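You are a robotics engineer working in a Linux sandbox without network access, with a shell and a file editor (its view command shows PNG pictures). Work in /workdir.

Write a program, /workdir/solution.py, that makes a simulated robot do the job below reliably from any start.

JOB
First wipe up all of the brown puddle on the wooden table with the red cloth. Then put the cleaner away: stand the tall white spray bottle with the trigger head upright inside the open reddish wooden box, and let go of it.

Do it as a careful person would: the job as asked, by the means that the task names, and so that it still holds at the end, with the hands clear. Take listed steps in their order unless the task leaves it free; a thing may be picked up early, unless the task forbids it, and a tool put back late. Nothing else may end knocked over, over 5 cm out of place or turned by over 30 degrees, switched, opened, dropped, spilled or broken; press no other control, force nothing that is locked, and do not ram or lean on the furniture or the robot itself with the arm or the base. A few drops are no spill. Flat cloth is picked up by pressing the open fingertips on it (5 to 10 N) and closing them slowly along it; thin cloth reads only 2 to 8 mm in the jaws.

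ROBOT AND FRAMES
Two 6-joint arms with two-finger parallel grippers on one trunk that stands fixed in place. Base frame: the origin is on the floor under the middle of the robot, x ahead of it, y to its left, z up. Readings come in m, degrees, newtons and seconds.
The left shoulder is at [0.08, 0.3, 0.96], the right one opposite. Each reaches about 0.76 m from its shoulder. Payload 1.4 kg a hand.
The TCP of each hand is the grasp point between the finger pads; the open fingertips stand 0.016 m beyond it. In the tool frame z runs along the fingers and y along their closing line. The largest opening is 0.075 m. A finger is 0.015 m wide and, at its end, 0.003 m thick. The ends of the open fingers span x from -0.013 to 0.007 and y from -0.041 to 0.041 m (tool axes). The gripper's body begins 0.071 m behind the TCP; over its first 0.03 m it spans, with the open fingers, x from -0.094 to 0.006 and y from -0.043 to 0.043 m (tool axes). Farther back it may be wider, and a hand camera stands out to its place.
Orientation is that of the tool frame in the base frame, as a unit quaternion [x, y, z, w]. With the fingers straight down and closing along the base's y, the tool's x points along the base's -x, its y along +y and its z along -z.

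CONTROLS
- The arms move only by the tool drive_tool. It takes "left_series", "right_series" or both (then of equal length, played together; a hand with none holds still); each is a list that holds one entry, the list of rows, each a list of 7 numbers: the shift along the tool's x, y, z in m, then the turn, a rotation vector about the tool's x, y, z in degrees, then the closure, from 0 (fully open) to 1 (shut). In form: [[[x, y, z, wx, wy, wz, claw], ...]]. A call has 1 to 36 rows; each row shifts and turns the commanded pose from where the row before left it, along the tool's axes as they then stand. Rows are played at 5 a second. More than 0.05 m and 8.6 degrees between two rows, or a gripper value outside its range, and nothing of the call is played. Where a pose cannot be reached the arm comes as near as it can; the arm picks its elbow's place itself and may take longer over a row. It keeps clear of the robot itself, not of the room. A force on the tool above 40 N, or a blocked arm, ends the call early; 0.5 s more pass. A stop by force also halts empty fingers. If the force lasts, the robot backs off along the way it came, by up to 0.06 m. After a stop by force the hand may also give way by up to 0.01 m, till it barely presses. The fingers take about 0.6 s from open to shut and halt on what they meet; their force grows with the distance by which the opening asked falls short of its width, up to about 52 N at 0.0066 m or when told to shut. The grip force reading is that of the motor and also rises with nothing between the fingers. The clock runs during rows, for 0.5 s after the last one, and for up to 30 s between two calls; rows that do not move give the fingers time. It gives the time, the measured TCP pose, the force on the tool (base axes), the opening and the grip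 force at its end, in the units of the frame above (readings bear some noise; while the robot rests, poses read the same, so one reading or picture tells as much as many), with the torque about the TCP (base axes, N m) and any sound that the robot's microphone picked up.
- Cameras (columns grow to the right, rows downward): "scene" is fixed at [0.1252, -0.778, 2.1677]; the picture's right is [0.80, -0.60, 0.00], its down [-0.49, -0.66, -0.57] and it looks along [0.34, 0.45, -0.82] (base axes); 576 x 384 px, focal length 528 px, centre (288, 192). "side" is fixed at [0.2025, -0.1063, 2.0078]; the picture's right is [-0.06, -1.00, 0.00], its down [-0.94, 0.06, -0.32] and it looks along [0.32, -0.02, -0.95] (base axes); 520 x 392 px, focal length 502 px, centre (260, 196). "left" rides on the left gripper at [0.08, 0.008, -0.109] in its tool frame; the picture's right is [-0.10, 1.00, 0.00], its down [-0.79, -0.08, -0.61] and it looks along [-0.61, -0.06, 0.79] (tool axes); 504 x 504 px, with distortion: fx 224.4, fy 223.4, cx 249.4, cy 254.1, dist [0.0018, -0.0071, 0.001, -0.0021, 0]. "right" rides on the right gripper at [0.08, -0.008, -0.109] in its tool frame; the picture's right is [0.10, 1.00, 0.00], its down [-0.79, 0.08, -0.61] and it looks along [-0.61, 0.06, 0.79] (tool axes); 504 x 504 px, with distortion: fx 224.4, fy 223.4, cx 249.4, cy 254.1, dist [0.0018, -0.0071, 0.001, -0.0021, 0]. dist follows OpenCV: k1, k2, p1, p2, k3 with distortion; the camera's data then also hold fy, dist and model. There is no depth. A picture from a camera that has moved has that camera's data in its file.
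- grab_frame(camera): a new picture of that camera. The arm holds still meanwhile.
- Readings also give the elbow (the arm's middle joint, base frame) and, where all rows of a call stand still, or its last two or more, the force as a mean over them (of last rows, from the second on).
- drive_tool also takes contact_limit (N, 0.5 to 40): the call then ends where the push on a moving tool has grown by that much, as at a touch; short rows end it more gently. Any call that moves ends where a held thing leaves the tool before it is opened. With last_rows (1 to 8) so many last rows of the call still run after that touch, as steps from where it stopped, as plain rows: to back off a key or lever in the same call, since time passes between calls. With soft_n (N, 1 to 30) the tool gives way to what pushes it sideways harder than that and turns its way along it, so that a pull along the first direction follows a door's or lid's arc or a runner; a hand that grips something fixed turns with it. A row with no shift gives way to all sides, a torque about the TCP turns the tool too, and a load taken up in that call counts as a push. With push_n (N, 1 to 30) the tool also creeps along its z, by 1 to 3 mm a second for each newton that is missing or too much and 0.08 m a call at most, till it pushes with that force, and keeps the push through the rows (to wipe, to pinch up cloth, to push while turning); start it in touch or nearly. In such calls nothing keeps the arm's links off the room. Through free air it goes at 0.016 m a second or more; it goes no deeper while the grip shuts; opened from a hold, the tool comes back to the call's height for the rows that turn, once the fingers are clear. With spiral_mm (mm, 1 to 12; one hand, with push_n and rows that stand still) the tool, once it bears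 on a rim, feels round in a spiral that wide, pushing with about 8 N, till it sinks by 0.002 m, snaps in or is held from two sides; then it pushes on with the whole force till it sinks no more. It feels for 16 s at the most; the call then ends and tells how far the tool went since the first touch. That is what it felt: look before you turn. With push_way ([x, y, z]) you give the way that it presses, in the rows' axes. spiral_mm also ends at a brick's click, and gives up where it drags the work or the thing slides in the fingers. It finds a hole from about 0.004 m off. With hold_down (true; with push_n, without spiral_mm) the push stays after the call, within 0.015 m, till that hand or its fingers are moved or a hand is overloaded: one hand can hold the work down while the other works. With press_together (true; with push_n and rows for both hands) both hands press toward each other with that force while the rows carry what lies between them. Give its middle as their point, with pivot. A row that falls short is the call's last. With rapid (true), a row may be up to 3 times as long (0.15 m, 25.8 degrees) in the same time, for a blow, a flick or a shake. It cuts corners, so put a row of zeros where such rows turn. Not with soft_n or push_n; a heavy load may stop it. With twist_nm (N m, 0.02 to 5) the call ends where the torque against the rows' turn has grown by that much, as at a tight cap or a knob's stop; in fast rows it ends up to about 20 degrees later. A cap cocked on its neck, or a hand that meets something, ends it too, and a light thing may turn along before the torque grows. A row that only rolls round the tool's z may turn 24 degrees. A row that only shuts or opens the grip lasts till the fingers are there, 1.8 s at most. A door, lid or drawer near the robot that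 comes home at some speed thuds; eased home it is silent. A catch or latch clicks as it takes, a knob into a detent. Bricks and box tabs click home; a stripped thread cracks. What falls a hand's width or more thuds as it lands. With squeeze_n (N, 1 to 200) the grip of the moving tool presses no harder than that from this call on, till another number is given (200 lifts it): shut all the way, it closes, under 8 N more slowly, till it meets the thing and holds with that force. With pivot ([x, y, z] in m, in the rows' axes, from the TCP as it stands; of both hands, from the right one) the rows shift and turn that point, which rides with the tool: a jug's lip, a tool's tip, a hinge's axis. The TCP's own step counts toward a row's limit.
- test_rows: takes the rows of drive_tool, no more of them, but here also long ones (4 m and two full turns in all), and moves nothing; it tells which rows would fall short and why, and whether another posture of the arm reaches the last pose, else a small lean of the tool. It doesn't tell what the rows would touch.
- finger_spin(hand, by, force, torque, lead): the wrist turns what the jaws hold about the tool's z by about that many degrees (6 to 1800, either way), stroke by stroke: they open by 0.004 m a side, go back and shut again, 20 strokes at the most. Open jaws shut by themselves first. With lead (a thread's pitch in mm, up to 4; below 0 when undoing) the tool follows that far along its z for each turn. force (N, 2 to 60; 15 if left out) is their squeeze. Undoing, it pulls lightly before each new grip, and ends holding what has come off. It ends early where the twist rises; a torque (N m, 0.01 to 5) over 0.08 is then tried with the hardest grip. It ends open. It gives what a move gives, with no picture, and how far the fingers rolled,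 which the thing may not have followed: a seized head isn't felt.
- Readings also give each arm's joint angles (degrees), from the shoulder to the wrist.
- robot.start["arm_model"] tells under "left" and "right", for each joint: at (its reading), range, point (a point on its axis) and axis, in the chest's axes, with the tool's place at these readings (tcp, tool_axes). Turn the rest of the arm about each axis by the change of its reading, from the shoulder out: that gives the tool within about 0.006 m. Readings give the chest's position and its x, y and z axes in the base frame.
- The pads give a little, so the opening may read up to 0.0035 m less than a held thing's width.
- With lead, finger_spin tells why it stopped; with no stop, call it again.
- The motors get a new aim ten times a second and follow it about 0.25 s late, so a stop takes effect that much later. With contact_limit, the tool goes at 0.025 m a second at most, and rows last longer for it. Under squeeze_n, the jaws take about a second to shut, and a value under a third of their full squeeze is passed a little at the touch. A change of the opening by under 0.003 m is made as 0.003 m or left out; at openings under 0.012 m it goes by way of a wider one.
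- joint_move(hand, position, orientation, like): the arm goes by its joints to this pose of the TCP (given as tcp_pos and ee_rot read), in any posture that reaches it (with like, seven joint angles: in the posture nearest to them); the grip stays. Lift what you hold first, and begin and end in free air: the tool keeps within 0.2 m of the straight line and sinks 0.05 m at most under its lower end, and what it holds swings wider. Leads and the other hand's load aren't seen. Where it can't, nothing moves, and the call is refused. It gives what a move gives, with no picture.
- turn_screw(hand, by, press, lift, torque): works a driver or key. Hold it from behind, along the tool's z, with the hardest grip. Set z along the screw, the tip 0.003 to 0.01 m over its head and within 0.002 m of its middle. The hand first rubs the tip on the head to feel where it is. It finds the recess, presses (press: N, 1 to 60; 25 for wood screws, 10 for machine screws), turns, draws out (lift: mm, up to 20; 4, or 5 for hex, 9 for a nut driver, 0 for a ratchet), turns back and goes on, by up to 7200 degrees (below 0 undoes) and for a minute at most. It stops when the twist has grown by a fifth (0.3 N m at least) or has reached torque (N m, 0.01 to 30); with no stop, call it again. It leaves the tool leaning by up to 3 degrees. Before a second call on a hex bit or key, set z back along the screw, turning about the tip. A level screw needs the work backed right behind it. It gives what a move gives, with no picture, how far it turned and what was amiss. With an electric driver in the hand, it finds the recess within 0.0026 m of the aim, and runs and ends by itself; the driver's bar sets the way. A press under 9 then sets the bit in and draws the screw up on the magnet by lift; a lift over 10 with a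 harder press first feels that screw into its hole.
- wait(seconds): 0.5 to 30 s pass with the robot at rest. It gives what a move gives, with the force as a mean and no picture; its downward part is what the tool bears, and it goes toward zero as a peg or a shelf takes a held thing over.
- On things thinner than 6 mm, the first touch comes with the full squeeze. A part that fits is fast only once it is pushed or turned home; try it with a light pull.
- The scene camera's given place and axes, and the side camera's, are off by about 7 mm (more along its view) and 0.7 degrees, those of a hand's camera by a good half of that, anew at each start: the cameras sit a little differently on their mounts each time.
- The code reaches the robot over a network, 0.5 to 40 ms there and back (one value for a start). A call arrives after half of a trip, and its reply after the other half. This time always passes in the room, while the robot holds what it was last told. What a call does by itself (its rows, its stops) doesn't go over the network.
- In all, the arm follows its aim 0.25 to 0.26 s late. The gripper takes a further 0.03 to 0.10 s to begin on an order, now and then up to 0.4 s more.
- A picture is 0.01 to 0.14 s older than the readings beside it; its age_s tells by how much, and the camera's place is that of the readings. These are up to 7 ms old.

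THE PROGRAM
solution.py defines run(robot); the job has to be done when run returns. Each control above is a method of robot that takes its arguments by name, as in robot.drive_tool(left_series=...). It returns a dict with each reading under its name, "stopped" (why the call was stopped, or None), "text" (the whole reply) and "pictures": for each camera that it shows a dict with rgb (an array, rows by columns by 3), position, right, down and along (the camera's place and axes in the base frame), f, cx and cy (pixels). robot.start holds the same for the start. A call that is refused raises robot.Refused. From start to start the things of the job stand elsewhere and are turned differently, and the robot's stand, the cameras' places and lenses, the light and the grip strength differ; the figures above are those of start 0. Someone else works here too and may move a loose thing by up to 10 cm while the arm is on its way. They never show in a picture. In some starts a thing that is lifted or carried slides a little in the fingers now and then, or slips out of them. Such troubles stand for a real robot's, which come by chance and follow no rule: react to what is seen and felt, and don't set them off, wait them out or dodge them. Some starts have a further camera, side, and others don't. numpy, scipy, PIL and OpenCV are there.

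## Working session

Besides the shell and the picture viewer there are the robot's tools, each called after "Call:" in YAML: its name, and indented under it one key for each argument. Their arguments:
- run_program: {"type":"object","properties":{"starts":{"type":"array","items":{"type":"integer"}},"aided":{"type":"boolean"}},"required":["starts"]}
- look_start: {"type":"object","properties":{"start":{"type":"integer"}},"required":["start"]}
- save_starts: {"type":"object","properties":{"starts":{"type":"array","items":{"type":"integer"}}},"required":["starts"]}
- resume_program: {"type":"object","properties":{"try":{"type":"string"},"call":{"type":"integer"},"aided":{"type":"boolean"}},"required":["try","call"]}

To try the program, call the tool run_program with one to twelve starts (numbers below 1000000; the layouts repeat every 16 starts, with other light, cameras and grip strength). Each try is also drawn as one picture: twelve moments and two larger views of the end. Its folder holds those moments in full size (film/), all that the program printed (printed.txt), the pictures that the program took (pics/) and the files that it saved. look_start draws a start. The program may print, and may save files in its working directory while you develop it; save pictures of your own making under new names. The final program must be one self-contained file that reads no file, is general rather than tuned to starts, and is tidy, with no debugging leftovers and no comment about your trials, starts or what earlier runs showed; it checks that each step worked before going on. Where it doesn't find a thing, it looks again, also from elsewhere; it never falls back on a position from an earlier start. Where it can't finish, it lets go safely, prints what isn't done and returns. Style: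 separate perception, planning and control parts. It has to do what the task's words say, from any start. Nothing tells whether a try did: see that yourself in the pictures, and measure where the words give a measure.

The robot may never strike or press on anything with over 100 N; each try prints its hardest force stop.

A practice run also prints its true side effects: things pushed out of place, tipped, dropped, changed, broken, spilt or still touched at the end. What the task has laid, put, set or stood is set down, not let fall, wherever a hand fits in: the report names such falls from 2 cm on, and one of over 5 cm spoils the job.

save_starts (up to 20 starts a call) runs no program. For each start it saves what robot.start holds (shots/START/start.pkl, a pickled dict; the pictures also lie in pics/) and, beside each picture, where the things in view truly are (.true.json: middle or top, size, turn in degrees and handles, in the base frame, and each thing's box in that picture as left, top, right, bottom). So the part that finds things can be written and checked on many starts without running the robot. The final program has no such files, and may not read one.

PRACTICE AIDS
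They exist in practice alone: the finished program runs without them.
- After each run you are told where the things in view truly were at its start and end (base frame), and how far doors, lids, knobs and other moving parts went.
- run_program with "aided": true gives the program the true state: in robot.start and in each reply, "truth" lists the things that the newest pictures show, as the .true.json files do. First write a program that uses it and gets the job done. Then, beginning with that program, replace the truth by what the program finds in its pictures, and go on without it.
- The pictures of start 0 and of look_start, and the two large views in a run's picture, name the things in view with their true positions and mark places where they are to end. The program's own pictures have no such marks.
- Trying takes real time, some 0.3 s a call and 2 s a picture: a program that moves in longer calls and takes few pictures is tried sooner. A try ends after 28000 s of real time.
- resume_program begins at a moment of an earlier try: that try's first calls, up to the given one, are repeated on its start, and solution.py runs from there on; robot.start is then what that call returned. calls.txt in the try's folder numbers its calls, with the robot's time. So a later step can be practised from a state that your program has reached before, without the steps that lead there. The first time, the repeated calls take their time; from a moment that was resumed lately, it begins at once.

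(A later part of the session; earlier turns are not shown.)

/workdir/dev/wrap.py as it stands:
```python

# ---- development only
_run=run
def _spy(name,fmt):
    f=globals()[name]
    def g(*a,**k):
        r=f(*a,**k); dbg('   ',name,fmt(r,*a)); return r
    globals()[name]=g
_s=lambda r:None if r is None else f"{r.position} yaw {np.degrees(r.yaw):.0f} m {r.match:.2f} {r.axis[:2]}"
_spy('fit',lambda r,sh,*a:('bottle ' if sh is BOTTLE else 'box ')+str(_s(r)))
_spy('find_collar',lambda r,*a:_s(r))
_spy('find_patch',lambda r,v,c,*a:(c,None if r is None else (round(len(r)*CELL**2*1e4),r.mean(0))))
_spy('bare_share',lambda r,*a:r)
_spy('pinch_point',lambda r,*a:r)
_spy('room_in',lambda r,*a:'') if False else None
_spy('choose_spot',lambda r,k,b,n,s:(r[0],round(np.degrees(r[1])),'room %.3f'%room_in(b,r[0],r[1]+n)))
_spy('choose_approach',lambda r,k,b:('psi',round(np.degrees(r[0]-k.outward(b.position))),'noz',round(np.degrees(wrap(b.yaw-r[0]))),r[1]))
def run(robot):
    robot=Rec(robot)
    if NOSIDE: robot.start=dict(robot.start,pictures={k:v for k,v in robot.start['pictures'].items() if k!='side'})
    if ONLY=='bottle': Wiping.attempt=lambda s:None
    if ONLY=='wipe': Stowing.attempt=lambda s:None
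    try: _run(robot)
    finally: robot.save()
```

```bash
cd /workdir; cat dev/build.sh; cat dev/head.py; cat src/c_planning.py
```

```text
#!/bin/bash
# build.sh final | build.sh ONLY NOSIDE
cd /workdir
python - "$@" <<'PY'
import sys,glob
parts=[open(f).read().strip('\n') for f in ['dev/head.py']+sorted(glob.glob('src/*.py'))]
s='\n\n\n'.join(parts)+'\n'
if sys.argv[1]!='final': s+=f"\nONLY={sys.argv[1]!r}; NOSIDE={len(sys.argv)>2}\n"+open('dev/rec.py').read()+open('dev/wrap.py').read()
compile(s,'solution.py','exec'); open('solution.py','w').write(s)
PY
"""Wipe up the puddle with the red cloth, then stand the spray bottle in the wooden box.

The left hand pinches the cloth, scrubs the puddle, lays the cloth back and looks at the wiped place.
The right hand takes the bottle by its neck, guided by its own camera, and sets it down in the box.
Lengths are in metres and angles in radians, in the robot's base frame unless said otherwise.
"""

import itertools
from collections import namedtuple
from contextlib import suppress
from functools import cached_property

import cv2
import numpy as np
from numpy import radians as rad
from scipy.spatial.transform import Rotation

# ----------------------------------------------------------------------------
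# Planning
# ----------------------------------------------------------------------------

FULL_OPENING = 0.075
NARROWEST_STOP = 0.012  # under this opening the fingers can only be told to shut
BRISK, STEADY, GENTLE, SLOW = 0.03, 0.015, 0.012, 0.008  # m for each step

TABLE_TILTS = rad([38, 40, 42, 44, 46])  # leaning any more, the hand's camera meets the table
TOUCH_HEIGHT = 0.02  # of the TCP when the slanting fingertips rest on the table
LANE_SPACING = 0.025
WIPE_MARGIN = 0.04

LEVEL = rad(90)
GRIP_HEIGHT = 0.191  # of the TCP above the bottle's foot, at its neck
GRIP_DEPTH = 0.005  # of the neck behind the TCP
# The nozzle's turns from the way of approach at which the fingers miss the trigger, and their opening.
APPROACHES = [(rad(angle), FULL_OPENING) for angle in (0, -25, 25, 180)] + [(rad(-90), 0.05), (rad(90), 0.05)]
SWIVELS = rad(np.arange(-45, 46, 5))


def between(poses, pace):
    """Poses for one row each along straight lines through the given ones, without the first."""
    steps = []
    for start, end in zip(poses, poses[1:]):
        a, b = np.hstack(start), np.hstack(end)
        change = np.abs(b - a)
        count = max(np.linalg.norm(change[:3]) / pace, change[3:6].max() / rad(6), change[6] / 1.2, 1)
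        steps += [Pose(row[:3], *row[3:]) for row in np.linspace(a, b, int(np.ceil(count)) + 1)[1:]]
    return steps


def closing(start, end, rows):
    """Openings for one row each, with two more rows for the fingers to arrive."""
    return [width for width in np.linspace(start, end, rows + 1)[1:].tolist() if width > NARROWEST_STOP] + [end] * 2


def first_reachable(kinematics, poses):
    """The first of the poses that is within reach; failing that, the last one drawn in."""
    return kinematics.drawn_in(next((pose for pose in poses if kinematics.aim_for(pose) is not None), poses[-1]))


def resting(kinematics):
    """A pose off the table and out of the fixed cameras' way."""
    return Pose(at_height(kinematics.shoulder + 0.25 * heading(0), 1.02), 0.0, rad(20))


def lookouts(kinematics):
    """Poses short of the table from which the hand's camera overlooks it."""
    return [Pose(at_height(kinematics.shoulder + 0.28 * heading(azimuth), 1.15), azimuth, rad(36))
            for azimuth in rad([0, -25, 25])]


def looking_down_on(kinematics, point):
    """A pose with the hand rolled aside, so that its camera sees a point from above."""
    azimuth = kinematics.outward(point)
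    return Pose(at_height(kinematics.within(0.6, point - 0.12 * heading(azimuth)), 1.04), azimuth, rad(42), rad(85))


def looking_ahead_at(kinematics, point):
    """A pose just short of a point, with the hand's camera on it."""
    azimuth = kinematics.outward(point)
    return Pose(at_height(kinematics.within(0.54, point - 0.07 * heading(azimuth)), 1.02), azimuth, rad(35))


def slanting(kinematics, point, roll, press):
    """The steepest pose that gets the fingertips to a point, or as near to it as they come."""
    azimuth = kinematics.outward(point)
    return first_reachable(kinematics, [Pose(point, azimuth, tilt, roll, -press) for tilt in TABLE_TILTS])


def pinch_point(kinematics, cloth, bottle):
    """A point well inside the cloth that the hand reaches with ease and clear of the bottle."""
    hull = cv2.convexHull(np.float32(cloth[:, :2]))
    points = cloth[::5]
    depth = np.array([cv2.pointPolygonTest(hull, point[:2].tolist(), True) for point in points])
    radius = level_distance(points, kinematics.shoulder)
    easy = kinematics.reach(points[0, 2] + TOUCH_HEIGHT, TABLE_TILTS[0])
    merit = np.minimum(depth, 0.055) - 1.2 * np.maximum(radius - easy, 0) - 0.1 * level_distance(points, cloth.mean(0))
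    if bottle is not None:
        hand = [points + (kinematics.shoulder - points) * (back / radius)[:, None] for back in (0, 0.08, 0.16, 0.24)]
        merit -= np.maximum(0.15 - level_distance(np.array(hand), bottle.position).min(0), 0)
    return points[merit.argmax()]


def wiping_lanes(kinematics, stain, height):
    """Corners of a zigzag over the stain and its margin, from the far side to the near one."""
    radii = level_distance(stain, kinematics.shoulder)
    azimuths = [kinematics.outward(point) for point in stain]
    far = min(radii.max() + WIPE_MARGIN / 2, kinematics.reach(height, TABLE_TILTS[-1]))
    near = min(radii.min(), far) - WIPE_MARGIN
    ends = [min(azimuths) - WIPE_MARGIN / near, max(azimuths) + WIPE_MARGIN / near]
    corners = []
    for radius in np.linspace(far, near, int(np.ceil((far - near) / LANE_SPACING)) + 1):
        corners += [at_height(kinematics.shoulder + radius * heading(azimuth), height) for azimuth in ends]
        ends.reverse()
    return corners


def holding(foot, azimuth, roll=0.0, lift=0.0):
    """The pose in which the level hand has the neck of a bottle with its foot at this place."""
    return Pose(foot + GRIP_HEIGHT * UP + GRIP_DEPTH * heading(azimuth), azimuth, LEVEL, roll, lift)


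def carrying_path(start, goal):
    """Short steps in which the hand takes up a load, raises it to the goal's height and brings it there."""
    loaded = start._replace(lift=goal.lift)
    raised = loaded._replace(position=at_height(start.position, goal.position[2]))
    return between([start, loaded, raised], GENTLE) + between([raised, goal], BRISK)


def choose_approach(kinematics, bottle):
    """The azimuth from which to come at the bottle's neck, and the fingers' opening."""
    outward = kinematics.outward(bottle.position)
    wanted, opening = min(((wrap(bottle.yaw - nozzle - outward), opening) for nozzle, opening in APPROACHES),
                          key=lambda choice: abs(choice[0]))
    spare = bottle.position + 0.015 * heading(outward) + 0.015 * UP
    poses = [holding(spare, outward + swivel) for swivel in np.linspace(wanted, 0, 10)]
    return first_reachable(kinematics, poses).azimuth, opening


def room_in(box, foot, yaw):
    """The least gap between the box's walls and a bottle in it; below 0 it isn't inside."""
    outline = rings((0.0, *BOTTLE_HALF)) @ turn(yaw * UP).T + foot
    local = (outline - box.position) @ turn(box.yaw * UP)
    return float((BOX_HALF - BOX_WALL - np.abs(local[:, :2])).min())


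def choose_spot(kinematics, box, nozzle, swivel):
    """Where in the box to stand the bottle, and the hand's azimuth there.

    The nozzle's turn is counted from the hand's azimuth; the wrist should keep near its swivel.
    """
    middle = box.position + BOX_WALL * UP
    choices = []
    for other in SWIVELS:
        foot = kinematics.within(kinematics.reach(middle[2] + GRIP_HEIGHT + 0.02, LEVEL, other) - GRIP_DEPTH, middle)
        azimuth = kinematics.outward(foot) + other
        merit = min(room_in(box, foot, azimuth + nozzle), 0.055) - 0.015 * abs(other - swivel) - 0.005 * abs(other)
        choices.append((merit, foot, azimuth))
    return max(choices, key=lambda choice: choice[0])[1:]
```

```bash
cd /workdir; cat src/e_job.py
```

```text
class Eyes:
    """Takes the pictures in which things are looked for."""

    def __init__(self, robot, arms):
        self.robot, self.arms = robot, arms
        self.fixed = [camera for camera in ("side", "scene") if camera in robot.start["pictures"]]

    def look(self, camera):
        return View(self.robot.grab_frame(camera=camera)["pictures"][camera])

    def links(self):
        return [link for arm in self.arms for link in arm.links()]

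    def search(self, name, find, arm):
        """What find makes of the first picture that shows the thing, and that picture's camera.

        The fixed cameras are tried first, then again with the arm elsewhere and with its own camera.
        """
        for pose in [None, *lookouts(arm.kinematics)]:
            if pose:
                arm.move(pose)
            for camera in self.fixed + ([arm.side] if pose else []):
                found = find(self.look(camera))
                if found is not None:
                    return found, camera
        raise Setback(f"the {name} can't be found")


# ----------------------------------------------------------------------------
# The job
# ----------------------------------------------------------------------------


class Wiping:
    """Wipes up the puddle with the cloth and lays the cloth back."""

    GOAL = "wiping up the puddle"
    ROUNDS = 3
    WIPE_FORCE, PINCH_FORCE = 3.0, 7.0
    PINCH_ROLLS = rad([0, -5, 5])  # tried in turn, so that both fingertips come to bear on the cloth
    THINNEST_FOLD = 0.0008
    TRAIL = 0.05  # of the dragged cloth behind the fingers

    def __init__(self, arm, eyes):
        self.arm, self.eyes, self.kinematics = arm, eyes, arm.kinematics
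        self.table = TABLE_HEIGHT  # as this hand feels it
        self.rolls = itertools.cycle(self.PINCH_ROLLS)
        self.stain = self.cloth_place = self.roll = None
        self.cloth_used = False

    def attempt(self):
        if self.stain is None:
            self.find_puddle()
        self.pick_up_cloth()
        self.scrub()
        self.lay_down_cloth()
        self.inspect()

    def withdraw(self):
        if self.arm.holds(self.THINNEST_FOLD):
            self.lay_down_cloth()
        self.let_go()
        self.arm.move(resting(self.kinematics))

    def find_puddle(self):
        rough, _ = self.eyes.search("puddle", lambda view: find_patch(view, "puddle", WORK_AREA, self.table), self.arm)
        _, close = self.look_for_brown(rough)
        self.stain = rough if close is None else close

    def look_for_brown(self, points):
        middle = points.mean(0)
        self.arm.move(looking_down_on(self.kinematics, middle))
        view = self.eyes.look(self.arm.side)
        return view, find_patch(view, "puddle", around(middle, 0.13), self.table)

    def pick_up_cloth(self):
        self.arm.move(resting(self.kinematics))
        (cloth, bottle), _ = self.eyes.search("cloth", self.find_cloth_and_bottle, self.arm)
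        point = pinch_point(self.kinematics, cloth, bottle)
        self.arm.move(looking_ahead_at(self.kinematics, point))
        cloth = find_patch(self.eyes.look(self.arm.side), "cloth", around(point, 0.25), self.table)
        if cloth is None:
            raise Setback("the cloth is no longer where it was seen")
        if not self.cloth_used:
            beyond = cloth + self.TRAIL * heading(bearing(cloth.mean(0) - self.stain.mean(0)))
            self.cloth_place = pinch_point(self.kinematics, beyond, bottle)
        self.pinch(pinch_point(self.kinematics, cloth, bottle))

    def pinch(self, point):
        self.roll = next(self.rolls)
        self.arm.move(self.above(point, 0.05))
        self.arm.move(self.pressing(point, self.WIPE_FORCE), pace=SLOW)
        self.table = self.arm.position[2] - TOUCH_HEIGHT
        firm = self.pressing(point, self.PINCH_FORCE)
        self.arm.play([(pose, FULL_OPENING) for pose in between([self.arm.pose, firm], SLOW)]
                      + [(firm, opening) for opening in closing(FULL_OPENING, 0.0, 12)]
                      + [(pose, 0.0) for pose in between([firm, self.pressing(point, self.WIPE_FORCE)], SLOW)])
        self.table = self.arm.position[2] - TOUCH_HEIGHT
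        self.arm.move(self.above(point, 0.03), pace=STEADY)
        self.check_cloth()

    def find_cloth_and_bottle(self, view):
        cloth = find_patch(view, "cloth", WORK_AREA, TABLE_HEIGHT)
        return None if cloth is None else (cloth, fit(BOTTLE, view, self.eyes.links(), WORK_AREA, TABLE_HEIGHT))

    def scrub(self):
        self.cloth_used = True
        corners = wiping_lanes(self.kinematics, self.stain, self.table + TOUCH_HEIGHT)
        for _ in range(self.ROUNDS):
            self.arm.move(self.above(corners[0], 0.025))
            self.arm.move(*[self.pressing(corner, self.WIPE_FORCE) for corner in corners],
                          self.above(corners[-1], 0.025), pace=STEADY)
            self.check_cloth()

    def lay_down_cloth(self):
        self.arm.move(self.above(self.cloth_place, 0.03), self.pressing(self.cloth_place, 0.0), pace=STEADY)
        self.let_go()

    def let_go(self):
        if self.arm.opening < FULL_OPENING:
            self.arm.grip(FULL_OPENING)
        if self.arm.position[2] < 1.0:
            self.arm.move(looking_ahead_at(self.kinematics, self.arm.position))

    def inspect(self):
        view, rest = self.look_for_brown(self.stain)
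        if rest is not None:
            self.stain = np.vstack([self.stain, rest])
            raise Setback("some of the puddle is left")
        if bare_share(view, self.stain) < 0.7:
            raise Setback("the wiped place doesn't show bare wood")

    def check_cloth(self):
        if self.arm.width < self.THINNEST_FOLD:
            raise Setback("the cloth isn't in the fingers")

    def pressing(self, point, force):
        return slanting(self.kinematics, at_height(point, self.table + TOUCH_HEIGHT), self.roll, force)

    def above(self, point, gap):
        return slanting(self.kinematics, at_height(point, self.table + TOUCH_HEIGHT + gap), self.roll, 0.0)


class Stowing:
    """Takes the bottle by its neck, stands it in the box and lets go."""

    GOAL = "standing the bottle in the box"
    # The fingers' distance from the neck, their rise above it, how far off it may be, and the pace.
    STAGES = ((0.18, 0.025, 0.07, BRISK), (0.1, 0.0, 0.03, STEADY), (0.05, 0.0, 0.02, SLOW))
    WEIGHT, STEADYING_FORCE, LEAST_SQUEEZE = 8.5, 3.5, 15.0
    CARRY_HEIGHT = 0.17
    LARGEST_RISE = 0.035  # in one step; a hand that springs up farther has lost its load
    NECK_WIDTHS = (0.026, 0.04)
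    THINNEST_PART = 0.012

    def __init__(self, arm, eyes):
        self.arm, self.eyes, self.kinematics = arm, eyes, arm.kinematics
        self.camera = self.bottle = self.box = None
        self.origin = self.azimuth = self.roll = self.opening = None

    def attempt(self):
        self.survey()
        if not self.is_stowed():
            self.grasp()
            self.put_in_box()
            self.release()
            self.arm.move(resting(self.kinematics))
            self.survey()
        if not self.is_stowed():
            raise Setback("the bottle doesn't stand in the box")

    def withdraw(self):
        if self.arm.holds(self.THINNEST_PART):
            if level_distance(self.arm.position, self.origin) > 0.04:
                for pose in self.way_over(self.origin, self.azimuth):
                    self.arm.jump(pose)
            self.set_down(self.origin, self.azimuth)
        if self.arm.pose.tilt > rad(60):
            self.release()
        self.arm.move(resting(self.kinematics))

    def survey(self):
        (self.bottle, self.box), self.camera = self.eyes.search("bottle or the box", self.find_both, self.arm)

    def find_both(self, view):
        found = [fit(shape, view, self.eyes.links(), WORK_AREA, TABLE_HEIGHT) for shape in (BOTTLE, BOX)]
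        return found if all(found) else None

    def is_stowed(self):
        return room_in(self.box, self.bottle.position, self.bottle.yaw) > -0.012

    def grasp(self):
        self.azimuth, self.opening = choose_approach(self.kinematics, self.bottle)
        self.origin, self.roll = self.bottle.position, 0.0
        self.arm.grip(self.opening, rows=2)
        for standoff, rise, leeway, pace in self.STAGES:
            foot = self.origin - standoff * heading(self.azimuth) + rise * UP
            self.arm.move(holding(foot, self.azimuth, self.roll), pace=pace)
            view = self.eyes.look(self.arm.side)
            collar = find_collar(view, self.origin + COLLAR_HEIGHT * UP, self.bottle.yaw, leeway)
            if collar is None:
                raise Setback("the bottle is no longer where it was seen")
            self.origin = collar.position - COLLAR_HEIGHT * UP
            self.roll = float(np.arcsin(collar.axis @ np.cross(heading(self.azimuth), UP)))
        self.arm.move(holding(self.origin, self.azimuth, self.roll), pace=SLOW)
        self.arm.grip(0.0)
        self.check_grip()

    def put_in_box(self):
        offset = np.zeros(3)  # from where the survey's camera sees a place to where the hand finds it
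        if self.camera in self.eyes.fixed:
            self.review()
            offset = self.origin - self.bottle.position
        nozzle = self.bottle.yaw - self.azimuth
        swivel = self.azimuth - self.kinematics.outward(self.origin)
        for _ in range(4):
            box = self.box
            foot, azimuth = choose_spot(self.kinematics, box._replace(position=box.position + offset), nozzle, swivel)
            self.carry_over(foot, azimuth)
            self.review()
            if level_distance(self.box.position, box.position) > 0.03:
                continue
            self.set_down(foot, azimuth)
            self.bottle = Sighting(foot - offset, azimuth + nozzle, 0.0)
            self.review()
            if room_in(self.box, self.bottle.position, self.bottle.yaw) < 0:
                offset = at_height(foot - self.bottle.position, offset[2])
            elif self.arm.position[2] < foot[2] + GRIP_HEIGHT + 0.05:
                return
            else:
                break
        raise Setback("the bottle doesn't come to stand on the box's floor")

    def carry_over(self, foot, azimuth):
        self.bottle = None
        for pose in self.way_over(foot, azimuth):
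            height = self.arm.position[2]
            self.arm.jump(pose)
            self.check_grip()
            if self.arm.position[2] - height > self.LARGEST_RISE:
                raise Setback("the bottle has slid in the fingers")

    def review(self):
        """See by the fixed camera of the survey whether the box or the standing bottle has moved."""
        if self.camera in self.eyes.fixed:
            view, links = self.eyes.look(self.camera), self.eyes.links()
            self.box = refit(BOX, view, links, self.box)
            self.bottle = self.bottle and refit(BOTTLE, view, links, self.bottle)

    def way_over(self, foot, azimuth):
        """The steps that bring the bottle over a place, higher than the box's rim."""
        goal = holding(at_height(foot, self.origin[2] + self.CARRY_HEIGHT), azimuth, self.roll, self.WEIGHT)
        return carrying_path(self.arm.pose, goal)

    def set_down(self, foot, azimuth):
        down = holding(foot, azimuth, self.roll, self.WEIGHT)
        self.arm.move(down, down._replace(lift=self.STEADYING_FORCE), pace=SLOW)
        self.arm.move(down._replace(position=at_height(down.position, self.arm.position[2]), lift=-1.0))

    def release(self):
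        self.arm.grip(self.opening, rows=8)
        pose = self.arm.pose._replace(position=at_height(self.arm.pose.position, self.arm.position[2]), lift=0.0)
        self.arm.move(shifted(pose, -0.12 * heading(pose.azimuth)), pace=SLOW)

    def check_grip(self):
        if not self.NECK_WIDTHS[0] < self.arm.width < self.NECK_WIDTHS[1] or self.arm.squeeze < self.LEAST_SQUEEZE:
            raise Setback("the bottle's neck isn't firmly in the fingers")


def carry_out(step, attempts=8):
    """Try a step till it has worked, each time from and back to a free hand; tell whether it did."""
    for _ in range(attempts):
        try:
            step.withdraw()
            step.attempt()
            step.withdraw()
            return True
        except Setback as setback:
            print(f"Setback in {step.GOAL}: {setback}.")
    with suppress(Setback):
        step.withdraw()
    return False


def run(robot):
    left, right = Arm(robot, "left"), Arm(robot, "right")
    eyes = Eyes(robot, (left, right))
    for arm in (left, right):
        with suppress(Setback):
            arm.jump(resting(arm.kinematics))
    steps = [Wiping(left, eyes), Stowing(right, eyes)]
    while steps and carry_out(steps[0]):
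        steps.pop(0)
    print("Not done: " + " and ".join(step.GOAL for step in steps) + "." if steps else "The job is done.")
```

```bash
cd /workdir; cat src/a_geometry.py src/d_control.py
```

```text
# ----------------------------------------------------------------------------
# Geometry and kinematics
# ----------------------------------------------------------------------------

UP = np.array([0.0, 0.0, 1.0])

# The TCP's place; the fingers lean by tilt from straight down toward the azimuth and roll about
# themselves (radians); lift is the upward force that the hand exerts there, in newtons.
Pose = namedtuple("Pose", "position azimuth tilt roll lift", defaults=(0.0, 0.0))


def turn(vector):
    """Rotation matrix of a rotation vector in radians."""
    return cv2.Rodrigues(np.asarray(vector, float))[0]


def turn_vector(matrix):
    return Rotation.from_matrix(matrix).as_rotvec()


def heading(angle):
    return np.array([np.cos(angle), np.sin(angle), 0.0])


def bearing(vector):
    return float(np.arctan2(vector[1], vector[0]))


def wrap(angle):
    return (angle + np.pi) % (2 * np.pi) - np.pi


def at_height(point, z):
    return np.array([point[0], point[1], z], float)


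def level_distance(a, b):
    return np.linalg.norm((a - b)[..., :2], axis=-1)


def shifted(pose, shift):
    return pose._replace(position=pose.position + shift)


def tool_axes(pose):
    down = np.diag([-1.0, 1.0, -1.0])
    return turn(pose.azimuth * UP) @ turn([0, -pose.tilt, 0]) @ down @ turn(pose.roll * UP)


class Kinematics:
    """One arm's chain, built from the model that the robot reports."""

    STIFFNESS = np.array([80.0, 80.0, 80.0, 10.0, 10.0, 10.0])  # of the joints, in N m / rad
    LEAST_ELBOW_BEND = rad(30)

    def __init__(self, start, side):
        model = start["arm_model"][side]
        origin = np.array(start["chest position"])
        frame = np.array(start["chest axes"]).T
        self.real = [i for i, axis in enumerate(model["axis"]) if any(axis)]
        axes = np.array(model["axis"])[self.real] @ frame.T
        self.axes = axes / np.linalg.norm(axes, axis=1, keepdims=True)
        self.points = np.array(model["point"])[self.real] @ frame.T + origin
        self.shoulder = self.points[0]
        self.home = rad(np.array(model["at"])[self.real])
        limits = rad(np.array(model["range"])[self.real])
        self.low, self.high = limits[:, 0] + rad(2), limits[:, 1] - rad(2)
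        self.low[2] = self.LEAST_ELBOW_BEND
        self.tcp = frame @ model["tcp"] + origin
        self.tool = Rotation.from_matrix(frame @ np.array(model["tool_axes"]).T).as_matrix()

    def chain(self, joints):
        """TCP position, tool axes, and each joint's point and axis."""
        rotation, shift = np.eye(3), np.zeros(3)
        points, axes = [], []
        for point, axis, angle in zip(self.points, self.axes, joints - self.home):
            points.append(rotation @ point + shift)
            axes.append(rotation @ axis)
            step = turn(axis * angle)
            shift = shift + rotation @ (point - step @ point)
            rotation = rotation @ step
        return rotation @ self.tcp + shift, rotation @ self.tool, np.array(points), np.array(axes)

    def solve(self, pose):
        """Joint angles for a pose, or None where it is out of reach."""
        joints = self.home.copy()
        for _ in range(40):
            tcp, tool, points, axes = self.chain(joints)
            error = np.r_[pose.position - tcp, 0.25 * turn_vector(tool_axes(pose) @ tool.T)]
            if np.linalg.norm(error) < 2e-4:
                return joints
            jacobian = np.vstack([np.cross(axes, tcp - points).T, 0.25 * axes.T])
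            step = np.linalg.solve(jacobian.T @ jacobian + 1e-5 * np.eye(6), jacobian.T @ error)
            moved = np.clip(joints + step * min(1.0, 0.5 / np.abs(step).max()), self.low, self.high)
            if np.abs(moved - joints).max() < 1e-4:
                break
            joints = moved
        return None

    def aim_for(self, pose):
        """The angles to which the soft joints must be sent so that the hand exerts its force, or None."""
        joints = self.solve(pose)
        if joints is None:
            return None
        tcp, _, points, axes = self.chain(joints)
        aim = joints + np.cross(axes, tcp - points) @ UP * pose.lift / self.STIFFNESS
        return aim if np.all((self.low <= aim) & (aim <= self.high)) else None

    def outward(self, point):
        """The azimuth from the shoulder to a point."""
        return bearing(point - self.shoulder)

    def drawn_in(self, pose):
        """The pose, drawn toward the shoulder as far as the arm's length requires."""
        if self.aim_for(pose) is not None:
            return pose
        inward = -heading(self.outward(pose.position))
        least, most = 0.0, 0.25
        while most - least > 0.002:
            middle = (least + most) / 2
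            least, most = (middle, most) if self.aim_for(shifted(pose, middle * inward)) is None else (least, middle)
        return shifted(pose, most * inward)

    def reach(self, height, tilt, swivel=0.0):
        """How far from the shoulder the TCP gets with the hand swivelled from straight outward."""
        beyond = Pose(at_height(self.shoulder + 0.8 * heading(0), height), swivel, tilt)
        return level_distance(self.drawn_in(beyond).position, self.shoulder)

    def within(self, distance, point):
        """The point, drawn toward the shoulder till it is no farther from it than this."""
        excess = max(0.0, level_distance(point, self.shoulder) - distance)
        return point - excess * heading(self.outward(point))
# ----------------------------------------------------------------------------
# Control
# ----------------------------------------------------------------------------

class Setback(Exception):
    """A step did not work out."""


class Arm:
    """Moves one hand through poses, and keeps track of the command that the rows build on."""

    def __init__(self, robot, side):
        self.robot, self.side = robot, side
        self.kinematics = Kinematics(robot.start, side)
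        self.readings = robot.start
        self.opening = min(self.width, FULL_OPENING)
        self.take_over()

    @property
    def position(self):
        return np.array(self.readings[f"{self.side}_tcp_pos"])

    @property
    def joints(self):
        return rad(np.array(self.readings[f"{self.side}_joint angles"])[self.kinematics.real])

    @property
    def width(self):
        return self.readings[f"{self.side}_grip_width"]

    @property
    def squeeze(self):
        return self.readings[f"{self.side}_gripper_force"]

    def links(self):
        """The upper arm and the forearm, each as its two ends."""
        points = self.kinematics.chain(self.joints)[2]
        return [points[1:3], points[2:4]]

    def take_over(self):
        """Go on from the measured pose, as the robot does after a stop."""
        self.aim = self.joints
        tcp, tool = self.kinematics.chain(self.aim)[:2]
        azimuth = bearing(tool[:, 2] + 0.1 * heading(self.aim[0]))
        pose = Pose(tcp, azimuth, float(np.arccos(-tool[2, 2])))
        self.pose = pose._replace(roll=bearing(tool_axes(pose).T @ tool[:, 0]))

    def aim_for(self, pose):
        aim = self.kinematics.aim_for(self.kinematics.drawn_in(pose))
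        if aim is None:
            raise Setback("a pose is out of reach")
        return aim

    def jump(self, pose):
        """Go by the joints to a pose; this sets the command anew and may end with a load in the air."""
        aim = self.aim_for(pose)
        tcp, tool = self.kinematics.chain(aim)[:2]
        like = np.zeros(7)
        like[self.kinematics.real] = np.degrees(aim)
        self.call(self.robot.joint_move, hand=self.side, position=tcp.tolist(),
                  orientation=Rotation.from_matrix(tool).as_quat().tolist(), like=like.tolist())
        self.aim, self.pose = aim, pose

    def move(self, *poses, pace=BRISK):
        """Go in straight lines through poses."""
        self.play([(pose, self.opening) for pose in between([self.pose, *poses], pace)])

    def grip(self, opening, rows=6):
        """Bring the fingers evenly to an opening and give them time to get there."""
        self.play([(self.pose, width) for width in closing(self.opening, opening, rows)])

    def holds(self, least_width):
        """Whether the shut fingers, once they have come to rest, have something between them."""
        if self.opening > 0:
            return False
        self.call(self.robot.wait, seconds=1.5)
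        return self.width > least_width

    def play(self, steps):
        """Drive through steps, each a pose and an opening of the fingers."""
        aims = [self.aim_for(pose) for pose, _ in steps]
        rows = [row + [1 - opening / FULL_OPENING]
                for start, end, (_, opening) in zip([self.aim, *aims], aims, steps)
                for row in self.rows_between(start, end)]
        self.opening = steps[-1][1]
        for first in range(0, len(rows), 36):
            self.call(self.robot.drive_tool, **{f"{self.side}_series": [rows[first:first + 36]]})
        self.aim, self.pose = aims[-1], steps[-1][0]

    def rows_between(self, start, end):
        """Shifts and turns along the tool's axes that lead from one aim to another."""
        for count in itertools.count(1):
            frames = [self.kinematics.chain(aim)[:2] for aim in np.linspace(start, end, count + 1)]
            rows = np.array([np.r_[tool.T @ (next_tcp - tcp), np.degrees(turn_vector(tool.T @ next_tool))]
                             for (tcp, tool), (next_tcp, next_tool) in zip(frames, frames[1:])])
            if np.linalg.norm(rows[:, :3], axis=1).max() < 0.045 and np.linalg.norm(rows[:, 3:], axis=1).max() < 8:
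                return rows.tolist()

    def call(self, control, **arguments):
        try:
            self.readings = control(**arguments)
        except self.robot.Refused as refusal:
            raise Setback(f"the robot refused a move ({refusal})") from refusal
        if self.readings["stopped"]:
            self.take_over()
            raise Setback(self.readings["stopped"])
```

```bash
cd /workdir; cat src/b_perception.py
```

```text
# ----------------------------------------------------------------------------
# Perception
# ----------------------------------------------------------------------------

TABLE_HEIGHT = 0.88
WORK_AREA = ((0.44, 0.88), (-0.70, 0.70))  # the part of the table within the arms' reach
CELL = 0.002  # of the maps of the table top

BOX_HALF = np.array([0.10, 0.14])
BOX_HEIGHT = 0.07
BOX_WALL = 0.013
BOTTLE_HALF = np.array([0.052, 0.029])  # along and across the nozzle's direction
COLLAR_HEIGHT = 0.219
# Height, half length and half width of the bottle from its label up, and of its collar.
BOTTLE_PROFILE = np.array([(110, 52, 29), (120, 48, 27.3), (145, 34.7, 20.2), (172, 19.7, 19),
                           (180, 15.7, 16), (187, 13.5, 13.5), (210, 13.5, 13.5)]) / 1000
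COLLAR_PROFILE = np.array([(210, 16, 16), (228, 16, 16)]) / 1000
LINK_RADIUS = 0.055

LEAST_AREA = {"cloth": 25e-4, "puddle": 1.5e-4}
LEAST_MATCH = 0.15
LEAST_OUTLINE_MATCH = 0.62
CLEAR_GAIN = 0.05


def ramp(value, zero, one):
    return np.clip((value - zero) / (one - zero), 0.0, 1.0)


def grid(x_range, y_range, step, z):
    x, y = np.meshgrid(np.arange(*x_range, step), np.arange(*y_range, step), indexing="ij")
    return np.stack([x, y, np.full_like(x, z)], -1)


def around(point, radius):
    return (point[0] - radius, point[0] + radius), (point[1] - radius, point[1] + radius)


class View:
    """A picture with its camera, and its colours told apart against the table's wood."""

    def __init__(self, picture):
        self.position = np.array(picture["position"])
        self.axes = np.array([picture["right"], picture["down"], picture["along"]])
        self.focal = np.array([picture["f"], picture.get("fy", picture["f"])])
        self.centre = np.array([picture["cx"], picture["cy"]])
        self.rgb = np.ascontiguousarray(picture["rgb"], np.uint8)
        if "dist" in picture:
            lens = np.vstack([np.c_[np.diag(self.focal), self.centre], [0, 0, 1]])
            self.rgb = cv2.undistort(self.rgb, lens, np.array(picture["dist"], float))
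        red, green, blue = cv2.split(np.log(cv2.GaussianBlur(self.rgb.astype(np.float32), (0, 0), 0.6) + 4))
        self.tones = np.dstack([red - green, green - blue, green])

    def project(self, points):
        local = (points - self.position) @ self.axes.T
        pixels = self.centre + self.focal * local[..., :2] / np.maximum(local[..., 2:], 1e-3)
        return np.clip(pixels, -4000, 4000).astype(np.float32)

    def sample(self, image, points):
        """The image's values where a 2-D array of points appears; 0 outside the picture."""
        return cv2.remap(image, self.project(points), None, cv2.INTER_LINEAR)

    def steepness(self, points):
        """Sine of the angle at which the camera looks down on points."""
        sight = self.position - points
        return sight[..., 2] / np.linalg.norm(sight, axis=-1)

    def onto(self, pixels, origin, normal):
        """Where the rays through pixels meet a plane."""
        rays = np.c_[(pixels - self.centre) / self.focal, np.ones(len(pixels))] @ self.axes
        return self.position + rays * ((origin - self.position) @ normal / (rays @ normal))[:, None]

    @cached_property
    def colours(self):
        """How well each pixel fits each colour of the job, from 0 to 1."""
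        cells = grid(*WORK_AREA, 0.01, TABLE_HEIGHT)
        top = self.sample(self.tones, cells)[self.steepness(cells) > 0.35]
        wooden = top[(top[:, 0] > 0) & (top[:, 0] < 0.4) & (top[:, 1] > 0.22) & (top[:, 2] > 4.2)]
        wood = np.median(wooden, 0) if len(wooden) > 50 else np.float32([0.21, 0.38, 5.0])
        red, yellow, light = cv2.split(self.tones - wood)
        grey = ramp(yellow, -0.2, -0.28) * ramp(red, 0.0, -0.08)
        return {
            "wood": ramp(np.hypot(red, yellow), 0.13, 0.07) * ramp(light, -0.7, -0.45),
            "cloth": ramp(red, 0.3, 0.44) * ramp(yellow, -0.08, -0.16) * ramp(light + red, -0.65, -0.45),
            "puddle": (ramp(0.5 * red + 0.87 * yellow, 0.06, 0.22) * ramp(light, -0.45, -0.3)
                       * ramp(abs(0.87 * red - 0.5 * yellow), 0.11, 0.06)),
            "box": ramp(red, 0.1, 0.2) * ramp(abs(red - 0.7 * yellow - 0.3), 0.24, 0.15),
            "grey": grey,
            "white": grey * ramp(light, -0.45, -0.2) * ramp(yellow, -0.55, -0.45),
            "teal": ramp(red, -0.3, -0.55) * ramp(abs(yellow + 0.29), 0.2, 0.12),
        }

    def covered_by(self, links):
        """1 where the robot's links, given as pairs of points, may be in the picture."""
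        mask = np.zeros(self.rgb.shape[:2], np.float32)
        for link in links:
            depth = ((link - self.position) @ self.axes[2]).min()
            if depth > 0.1:
                ends = self.project(link).astype(int).tolist()
                cv2.line(mask, *ends, 1.0, int(2 * LINK_RADIUS * self.focal[0] / depth))
        return mask


def disc(radius):
    size = 2 * round(radius / CELL) + 1
    return cv2.getStructuringElement(cv2.MORPH_ELLIPSE, (size, size))


def find_patch(view, colour, area, height):
    """The points of the largest patch of a colour on the bare wood of an area, or None.

    Pieces that lie close together count as one patch, since glare may cut through it.
    """
    cells = grid(*area, CELL, height)
    mask = np.uint8((view.sample(view.colours[colour], cells) > 0.5) & (view.steepness(cells) > 0.2))
    mask = cv2.morphologyEx(cv2.morphologyEx(mask, cv2.MORPH_OPEN, disc(0.004)), cv2.MORPH_CLOSE, disc(0.012))
    wood, box = (view.sample(view.colours[name], cells) for name in ("wood", "box"))
    count, labels = cv2.connectedComponents(cv2.dilate(mask, disc(0.02)))
    patches = []
    for label in range(1, count):
        border = cv2.morphologyEx(np.uint8(labels == label), cv2.MORPH_GRADIENT, disc(0.004)) > 0
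        patch = cells[(labels == label) & (mask > 0)]
        if len(patch) * CELL ** 2 > LEAST_AREA[colour] and wood[border].mean() > max(0.3, 3 * box[border].mean()):
            patches.append(patch)
    return max(patches, key=len, default=None)


def bare_share(view, points):
    """How much of these points of the table shows bare wood."""
    return float(view.sample(view.colours["wood"], points[None]).mean())


def rings(*levels, count=24):
    """Points of level ellipses, each given as (height, half length, half width)."""
    angle = np.linspace(0, 2 * np.pi, count, endpoint=False)
    return np.vstack([np.c_[a * np.cos(angle), b * np.sin(angle), np.full(count, z)] for z, a, b in levels])


def slab(half_width, *profile):
    """Corners of a part with this (x, z) profile."""
    return np.array([(x, y, z) for x, z in profile for y in (-half_width, half_width)])


class Shape:
    """A rigid thing made of convex parts, each of one paint, that stands on its origin."""

    def __init__(self, *parts):
        self.paints = [paint for paint, _ in parts]
        self.parts = [points for _, points in parts]

    def draw(self, view, position, rotation):
        """A picture that holds, for each pixel, the paint seen there (0 for none)."""
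        image = np.zeros(view.rgb.shape[:2], np.uint8)
        parts = [points @ rotation.T + position for points in self.parts]
        for i in np.argsort([-np.linalg.norm(points.mean(0) - view.position) for points in parts]):
            hull = cv2.convexHull(view.project(parts[i]))
            cv2.fillConvexPoly(image, np.round(hull * 16).astype(np.int32), self.paints[i], shift=4)
        return image

    def probes(self):
        """Points spread through the parts, with their paints."""
        for paint, points in zip(self.paints, self.parts):
            for point in points[::max(1, len(points) // 7)]:
                yield paint, 0.8 * point + 0.2 * points.mean(0)


WHITE, TEAL, LABEL, CHERRY = 1, 2, 3, 4
BOTTLE = Shape(
    (LABEL, rings((0.0, *BOTTLE_HALF), BOTTLE_PROFILE[0])),
    (WHITE, rings(*BOTTLE_PROFILE[:-1])),
    (WHITE, rings(*BOTTLE_PROFILE[-2:])),
    (TEAL, rings(*COLLAR_PROFILE)),
    (TEAL, rings((0.228, 0.011, 0.011), (0.24, 0.011, 0.011))),
    (WHITE, slab(0.013, (0.045, 0.248), (0.045, 0.27), (-0.02, 0.268), (-0.04, 0.25), (-0.04, 0.232))),
    (TEAL, slab(0.008, (0.046, 0.25), (0.046, 0.268), (0.059, 0.268), (0.059, 0.25))),
    (TEAL, slab(0.005, (0.034, 0.245), (0.041, 0.245), (0.048, 0.225), (0.044, 0.202), (0.04, 0.202))),
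)
BOX = Shape((CHERRY, slab(BOX_HALF[1], *[(x, z) for x in (-BOX_HALF[0], BOX_HALF[0]) for z in (0, BOX_HEIGHT)])))


def evidence(view, links):
    """For each paint, a picture of how much each pixel speaks for it or against it.

    Grey pixels may belong to the robot, in front of the thing, and count for little.
    """
    c = view.colours
    white = c["white"] * (1 - view.covered_by(links))
    return {
        WHITE: 1.3 * white - 1 + 0.7 * c["grey"] * (1 - c["teal"]),
        TEAL: 5 * c["teal"] - 1,
        LABEL: 1.2 * np.maximum(white, c["teal"]) - 0.2 - 0.8 * np.maximum(c["wood"], c["box"]),
        CHERRY: 1.2 * c["box"] - 0.2 - 0.8 * c["wood"] + 0.15 * c["grey"],
    }


# A thing's place and turn, how well the picture bears them out, and the way up along it.
Sighting = namedtuple("Sighting", "position yaw match axis", defaults=(UP,))


def votes(shape, view, maps, position, yaw):
    """The evidence of all pixels that the upright shape would cover at a place."""
    image = shape.draw(view, position, turn(yaw * UP))
    x, y, w, h = cv2.boundingRect(image)
    window = np.s_[y:y + h, x:x + w]
    return np.concatenate([maps[paint][window][image[window] == paint] for paint in set(shape.paints)])


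def fit(shape, view, links, area, height):
    """Where in an area the upright shape explains the picture best, or None."""
    maps = evidence(view, links)
    places = grid(*area, 0.012, height).reshape(-1, 3)
    yaws = rad(np.arange(0, 360, 15))
    rough = np.array([sum(view.sample(maps[paint], (places + turn(yaw * UP) @ point)[None])[0]
                          for paint, point in shape.probes()) for yaw in yaws])

    def score(pose):
        return float(votes(shape, view, maps, at_height(pose, height), pose[2]).sum())

    found = []
    for _ in range(3):
        place = places[rough.max(0).argmax()]
        rough[:, np.linalg.norm(places - place, axis=1) < 0.05] = -np.inf
        for pose in sorted((np.r_[place[:2], yaw] for yaw in yaws[::2]), key=score)[-3:]:
            found.append(climb(score, pose, np.array([0.008, 0.008, rad(12)])))
    pose = max(found, key=score)
    match = score(pose) / max(1, votes(shape, view, maps, at_height(pose, height), pose[2]).size)
    return Sighting(at_height(pose, height), wrap(pose[2]), match) if match > LEAST_MATCH else None


def refit(shape, view, links, last):
    """The last sighting, unless the picture speaks clearly for another place near it."""
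    new = fit(shape, view, links, around(last.position, 0.13), last.position[2]) or last
    before, after = (votes(shape, view, evidence(view, links), seen.position, seen.yaw) for seen in (last, new))
    return new if after.sum() - before.sum() > CLEAR_GAIN * before.size else last


def climb(score, start, steps):
    """Pattern search for the nearest peak of a score."""
    best, value = start, score(start)
    for scale in (1.0, 0.5, 0.25, 0.125):
        improved = True
        while improved:
            improved = False
            for step in np.vstack([np.diag(steps), -np.diag(steps)]) * scale:
                trial = score(best + step)
                if trial > value:
                    best, value, improved = best + step, trial, True
    return best


def find_collar(view, guess, yaw, leeway):
    """The middle of the bottle's collar in a close picture, within the leeway of a guess, or None.

    Teal spots of the collar's size are tried in turn; the one whose outline fits best is taken.
    The hand's true turn differs from its reading, so the bottle may seem to lean either way.
    """
    step = 0.002
    facing = heading(bearing(guess - view.position))
    span = (-leeway - 0.03, leeway + 0.03)
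    plane = guess + grid(span, span, step, 0.0) @ np.array([UP, np.cross(UP, facing), facing])
    teal = cv2.blur(view.sample(view.colours["teal"], plane - 0.012 * facing), (13, 7))
    beside = np.roll(teal, 10, 0) + np.roll(teal, 15, 1) + np.roll(teal, -15, 1)
    spots = (teal - beside)[15:-15, 15:-15].ravel()
    places = plane[15:-15, 15:-15].reshape(-1, 3)
    found = []
    for _ in range(4):
        place = places[spots.argmax()]
        if spots.max() > 0.1:
            found += [trace_outline(view, place, yaw, roll * facing + pitch * np.cross(UP, facing))
                      for roll, pitch in itertools.product(rad([-6, 0, 6]), repeat=2)]
        spots[np.linalg.norm(places - place, axis=1) < 0.015] = 0
    found = [sighting for sighting in found if sighting.match > LEAST_OUTLINE_MATCH]
    return max(found, key=lambda sighting: sighting.match, default=None)


def trace_outline(view, collar, yaw, lean):
    """Shift and lean the bottle till its outline lies on the picture's edges."""
    picture = cv2.GaussianBlur(np.sqrt(view.rgb.astype(np.float32)), (0, 0), 0.7)
    expected = np.r_[collar, lean[:2], yaw]
    leeway = np.array([0.03, 0.03, 0.03, rad(2), rad(2), rad(3)])
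    state = expected.copy()

    def rotation(state):
        return turn([*state[3:5], 0]) @ turn(state[5] * UP)

    def pixels_of(state, points):
        return view.project(points @ rotation(state).T + state[:3])

    for reach in (14, 12, 10, 8, 7, 6, 5, 4, 4):
        points, normals = outline((view.position - state[:3]) @ rotation(state))
        pixels = pixels_of(state, points)
        normals = (normals @ rotation(state).T @ view.axes.T)[:, :2]
        normals /= np.linalg.norm(normals, axis=1, keepdims=True)
        offsets = np.arange(-reach, reach + 0.1, 0.25)
        across = np.float32(pixels[:, None] + offsets[:, None] * normals[:, None])
        samples = cv2.remap(picture, across, None, cv2.INTER_CUBIC, borderMode=cv2.BORDER_REPLICATE)
        slope = np.linalg.norm(np.gradient(samples, 0.25, axis=1), axis=2) * np.exp(-0.5 * (offsets / reach) ** 2)
        misses = offsets[slope.argmax(1)]
        weights = ramp(slope.max(1), 0.2, 0.8) / (1 + (misses / (0.35 * reach)) ** 2)
        shifts = np.array([pixels_of(state + nudge, points) - pixels for nudge in 1e-3 * np.eye(6)])
        jacobian = (shifts * normals).sum(2).T / 1e-3
        stiffness = jacobian.T * weights @ jacobian + np.diag((0.3 * reach / leeway) ** 2)
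        pull = jacobian.T * weights @ misses + (expected - state) * (0.3 * reach / leeway) ** 2
        state += np.linalg.solve(stiffness, pull)
    shown = np.all((pixels >= 0) & (pixels < picture.shape[1::-1]), axis=1)
    match = weights[shown].sum() / max(shown.sum(), 0.7 * len(shown))
    return Sighting(state[:3], state[5], float(match), rotation(state)[:, 2])


def outline(eye):
    """Points on the edges of the shoulder, neck and collar as seen from the eye, and their normals.

    All are given in the bottle's own axes, from the middle of its collar.
    """
    points, normals = [], []
    for profile in (BOTTLE_PROFILE, COLLAR_PROFILE):
        heights = np.arange(profile[0, 0], profile[-1, 0], 0.002) + 0.001
        levels = np.transpose([np.interp(heights, profile[:, 0], column) for column in profile.T])
        skin = rings(*levels, count=90).reshape(len(levels), -1, 3) - COLLAR_HEIGHT * UP
        outward = np.cross(np.gradient(skin, axis=1), np.gradient(skin, axis=0))
        seen = ((eye - skin) * outward).sum(2) > 0
        grazed = seen & ~(np.roll(seen, 1, 1) & np.roll(seen, -1, 1))
        points.append(skin[grazed])
        normals.append(outward[grazed])
    height, radius, _ = COLLAR_PROFILE[0]
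    outward = np.array([heading(bearing(eye) + angle) for angle in np.linspace(-0.7, 0.7, 15)])
    rim = radius * outward + (height - COLLAR_HEIGHT) * UP
    return np.vstack([*points, rim]), np.vstack([*normals, np.cross(rim - eye, np.cross(UP, outward))])
```

```bash
cd /workdir; cat dev/x_slip.py; cat /tmp/c.py; cat dev/res.sh; cat dev/rec.py dev/wrap.py; cat shots/0/pics/*side*.true.json | head -c 2500; ls dev
```

```text
# experiment: loosen the grip a few cm up and see whether the bottle topples
import time
def run(robot):
    global GRIP_DEPTH, GRIP_HEIGHT, choose_approach
    robot=Rec(robot); rng=np.random.default_rng(int(time.time()*1e3)%2**31)
    left,right=Arm(robot,'left'),Arm(robot,'right'); eyes=Eyes(robot,(left,right)); k=right.kinematics
    for a in (left,right): a.jump(resting(a.kinematics))
    S=Stowing(right,eyes); out=open('slip.txt','a')
    for trial in range(TRIALS):
        robot.grab_frame(camera='side'); b=robot.truth('spray bottle')
        if b['tilt']>20: break
        yaw=rad(b['yaw']+180); p=at_height(np.array(b['centre'])-0.0035*heading(yaw),0.88); o=k.outward(p)
        x=robot.truth('cherry box')
        if level_distance(p,np.array(x['centre']))<0.19: break
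        opts=[]
        for noz,op,depth,height in CONFIGS:
            GRIP_DEPTH,GRIP_HEIGHT=depth,height
            for sg in (1,-1):
                sw=wrap(yaw-sg*rad(noz)-o)
                if abs(sw)<rad(58) and k.aim_for(holding(p+0.015*heading(o)+0.015*UP,o+sw)) is not None: opts.append((sg*noz,op,depth,height,o+sw))
        if not opts: break
        noz,op,GRIP_DEPTH,GRIP_HEIGHT,az=opts[rng.integers(len(opts))]
        choose_approach=lambda *a:(az,op)
        S.bottle=Sighting(p,yaw,1.0); h=rng.uniform(0.015,0.04); kind='emu'; info=''
        try:
            S.grasp(); w0=right.width
        except Setback as e:
            print(f'noz {noz} depth {GRIP_DEPTH} height {GRIP_HEIGHT} NOGRASP w{right.width} {e}',file=out,flush=True)
            with suppress(Setback): S.withdraw()
            continue
        g=robot.truth('spray bottle'); hh=0
        try:
            for pose in S.way_over(S.origin,S.azimuth):
                z=right.position[2]; right.jump(pose); S.check_grip()
                if right.position[2]-z>0.025: raise Setback('rise')
                hh=robot.truth('spray bottle')['centre'][2]-1.015
                if hh>h: break
            c=1-0.0338/0.075
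            right.call(robot.drive_tool,right_series=[[[0]*6+[c]]*3+[[0]*6+[1.0]]])
        except Setback as e:
            if 'blocked' not in str(e): kind='real'
        m=robot.truth('spray bottle'); right.readings=robot.wait(seconds=1.5); n=robot.truth('spray bottle'); w=right.width
        for _ in range(2):
            with suppress(Setback):
                S.withdraw(); break
        robot.grab_frame(camera='side'); f=robot.truth('spray bottle')
        print(f"noz {noz} depth {GRIP_DEPTH} height {GRIP_HEIGHT} {kind} r {level_distance(p,k.shoulder):.2f} w0 {w0} push {level_distance(np.array(g['centre']),np.array(b['centre'])):.3f} h {hh:.3f} -> t{m['tilt']} t{n['tilt']} w {w} h {n['centre'][2]-1.015:.3f} end t{f['tilt']} moved {level_distance(np.array(f['centre']),np.array(b['centre'])):.3f}",file=out,flush=True)
TRIALS=7
CONFIGS=[(0,0.075,0.005,0.191),(180,0.075,0.005,0.191),(25,0.075,0.005,0.191),(90,0.05,0.005,0.191),(90,0.05,0.015,0.191),(60,0.05,0.005,0.191),(120,0.05,0.005,0.191)]
#!/bin/bash
# res.sh file : source + rec + experiment
cd /workdir; dev/build.sh final; cat dev/rec.py $1 >> solution.py
# ---- development only: records every call
import pickle
def _t(r,names):
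    return [f"|{t['name'][:4]} {t['centre']} y{t.get('yaw')} t{t.get('tilt')}" for t in r.get('truth') or [] if t['name'] in names]
class Rec:
    def __init__(s,robot):
        s.r=robot; s.start=robot.start; s.Refused=robot.Refused; s.log=[('start',{},robot.start)]
    def __getattr__(s,name):
        def f(**k):
            r=getattr(s.r,name)(**k); s.log.append((name,k,r if name=='grab_frame' else {a:b for a,b in r.items() if a!='pictures'}))
            if name!='grab_frame':
                h=k.get('hand') or ('right' if name=='wait' else None) or ('left' if 'left_series' in k else 'right'); R=Rotation.from_quat(r[h+'_ee_rot']).as_matrix()
                dbg(f"#{len(s.log)-1} t={r['time']} {name[0]}{h[0]}{len(k.get(h+'_series',[[]])[0])}",np.array(r[h+'_tcp_pos']),'az%.0f ti%.0f'%(np.degrees(bearing(R[:,2])),np.degrees(np.arccos(-R[2,2]))),'Fz',r[h+'_wrist_force'][2],'w',r[h+'_grip_width'],round(r[h+'_gripper_force']),*_t(r,('spray bottle',) if h=='right' else ('solvent cloth',)),r['stopped'] or '',*[l for l in r['text'].split('\n') if 'sound' in l or 'heard' in l])
            else:
                dbg(f"#{len(s.log)-1} look",k['camera'],*_t(r,('spray bottle','cherry box','solvent cloth')))
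            return r
        return f
    def truth(s,name):
        for _,_,r in s.log[::-1]:
            for t in r.get('truth') or []:
                if t['name']==name: return t
    def save(s):
        pickle.dump(s.log,open('log.pkl','wb'))
def dbg(*a):
    with open('dbg.txt','a') as f: print(*a,file=f)
np.set_printoptions(precision=3,suppress=True,linewidth=170)

# ---- development only
_run=run
def _spy(name,fmt):
    f=globals()[name]
    def g(*a,**k):
        r=f(*a,**k); dbg('   ',name,fmt(r,*a)); return r
    globals()[name]=g
_s=lambda r:None if r is None else f"{r.position} yaw {np.degrees(r.yaw):.0f} m {r.match:.2f} {r.axis[:2]}"
_spy('fit',lambda r,sh,*a:('bottle ' if sh is BOTTLE else 'box ')+str(_s(r)))
_spy('find_collar',lambda r,*a:_s(r))
_spy('find_patch',lambda r,v,c,*a:(c,None if r is None else (round(len(r)*CELL**2*1e4),r.mean(0))))
_spy('bare_share',lambda r,*a:r)
_spy('pinch_point',lambda r,*a:r)
_spy('room_in',lambda r,*a:'') if False else None
_spy('choose_spot',lambda r,k,b,n,s:(r[0],round(np.degrees(r[1])),'room %.3f'%room_in(b,r[0],r[1]+n)))
_spy('choose_approach',lambda r,k,b:('psi',round(np.degrees(r[0]-k.outward(b.position))),'noz',round(np.degrees(wrap(b.yaw-r[0]))),r[1]))
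def run(robot):
    robot=Rec(robot)
    if NOSIDE: robot.start=dict(robot.start,pictures={k:v for k,v in robot.start['pictures'].items() if k!='side'})
    if ONLY=='bottle': Wiping.attempt=lambda s:None
    if ONLY=='wipe': Stowing.attempt=lambda s:None
    try: _run(robot)
    finally: robot.save()
{"time_s": 0.0, "things": [{"name": "solvent cloth", "centre": [0.683, 0.008, 0.881], "corners": [[0.573, 0.079, 0.881], [0.574, -0.06, 0.881], [0.79, -0.058, 0.881], [0.789, 0.08, 0.881]], "top_z": 0.883, "own_corners": [[0.573, 0.079, 0.881], [0.574, -0.06, 0.881], [0.79, -0.058, 0.881], [0.789, 0.08, 0.881]], "lies_open": 1.0, "box": [172, 116, 232, 203]}, {"name": "spray bottle", "centre": [0.527, -0.082, 1.015], "size": [0.111, 0.058, 0.27], "yaw": -26.0, "tilt": 0, "foot_top_z": [0.88, 1.15], "box": [221, 160, 258, 237]}, {"name": "cherry box", "centre": [0.596, -0.454, 0.915], "size": [0.2, 0.28, 0.07], "yaw": -89.0, "tilt": 0, "foot_top_z": [0.88, 0.95], "box": [346, 111, 460, 239]}, {"name": "spray bottle trigger", "centre": [0.494, -0.066, 1.105], "handles": [[0.488, -0.063, 1.1]], "moves": "turns", "axis": [-0.44, -0.9, 0.0], "pivot": [0.498, -0.068, 1.128], "now": -0.0, "shut_open": [0.0, 20.0]}]}build.sh
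cam.py
carry.py
cues.py
cues2.py
data.py
defl.py
dry.py
e1.py
e10.py
e2.py
e3.py
e4.py
e5.py
e6.py
e7.py
e7base.py
e8.py
e9.py
e9base.py
ed.py
gr.py
head.py
hist.py
jumps.py
kin.py
kin0.py
lean.py
lib.py
mod.py
montage.py
r1.py
r2.py
r3.py
reach.py
rec.py
res.sh
resid.py
shapefit.py
shapefit2.py
sheet.py
short.sh
stats.py
tbox.py
tcollar.py
tfit.py
tlabel.py
tneck.py
tpatch.py
trefit.py
vpatch.py
wrap.py
x_blind.py
x_slip.py
zoom.py
```

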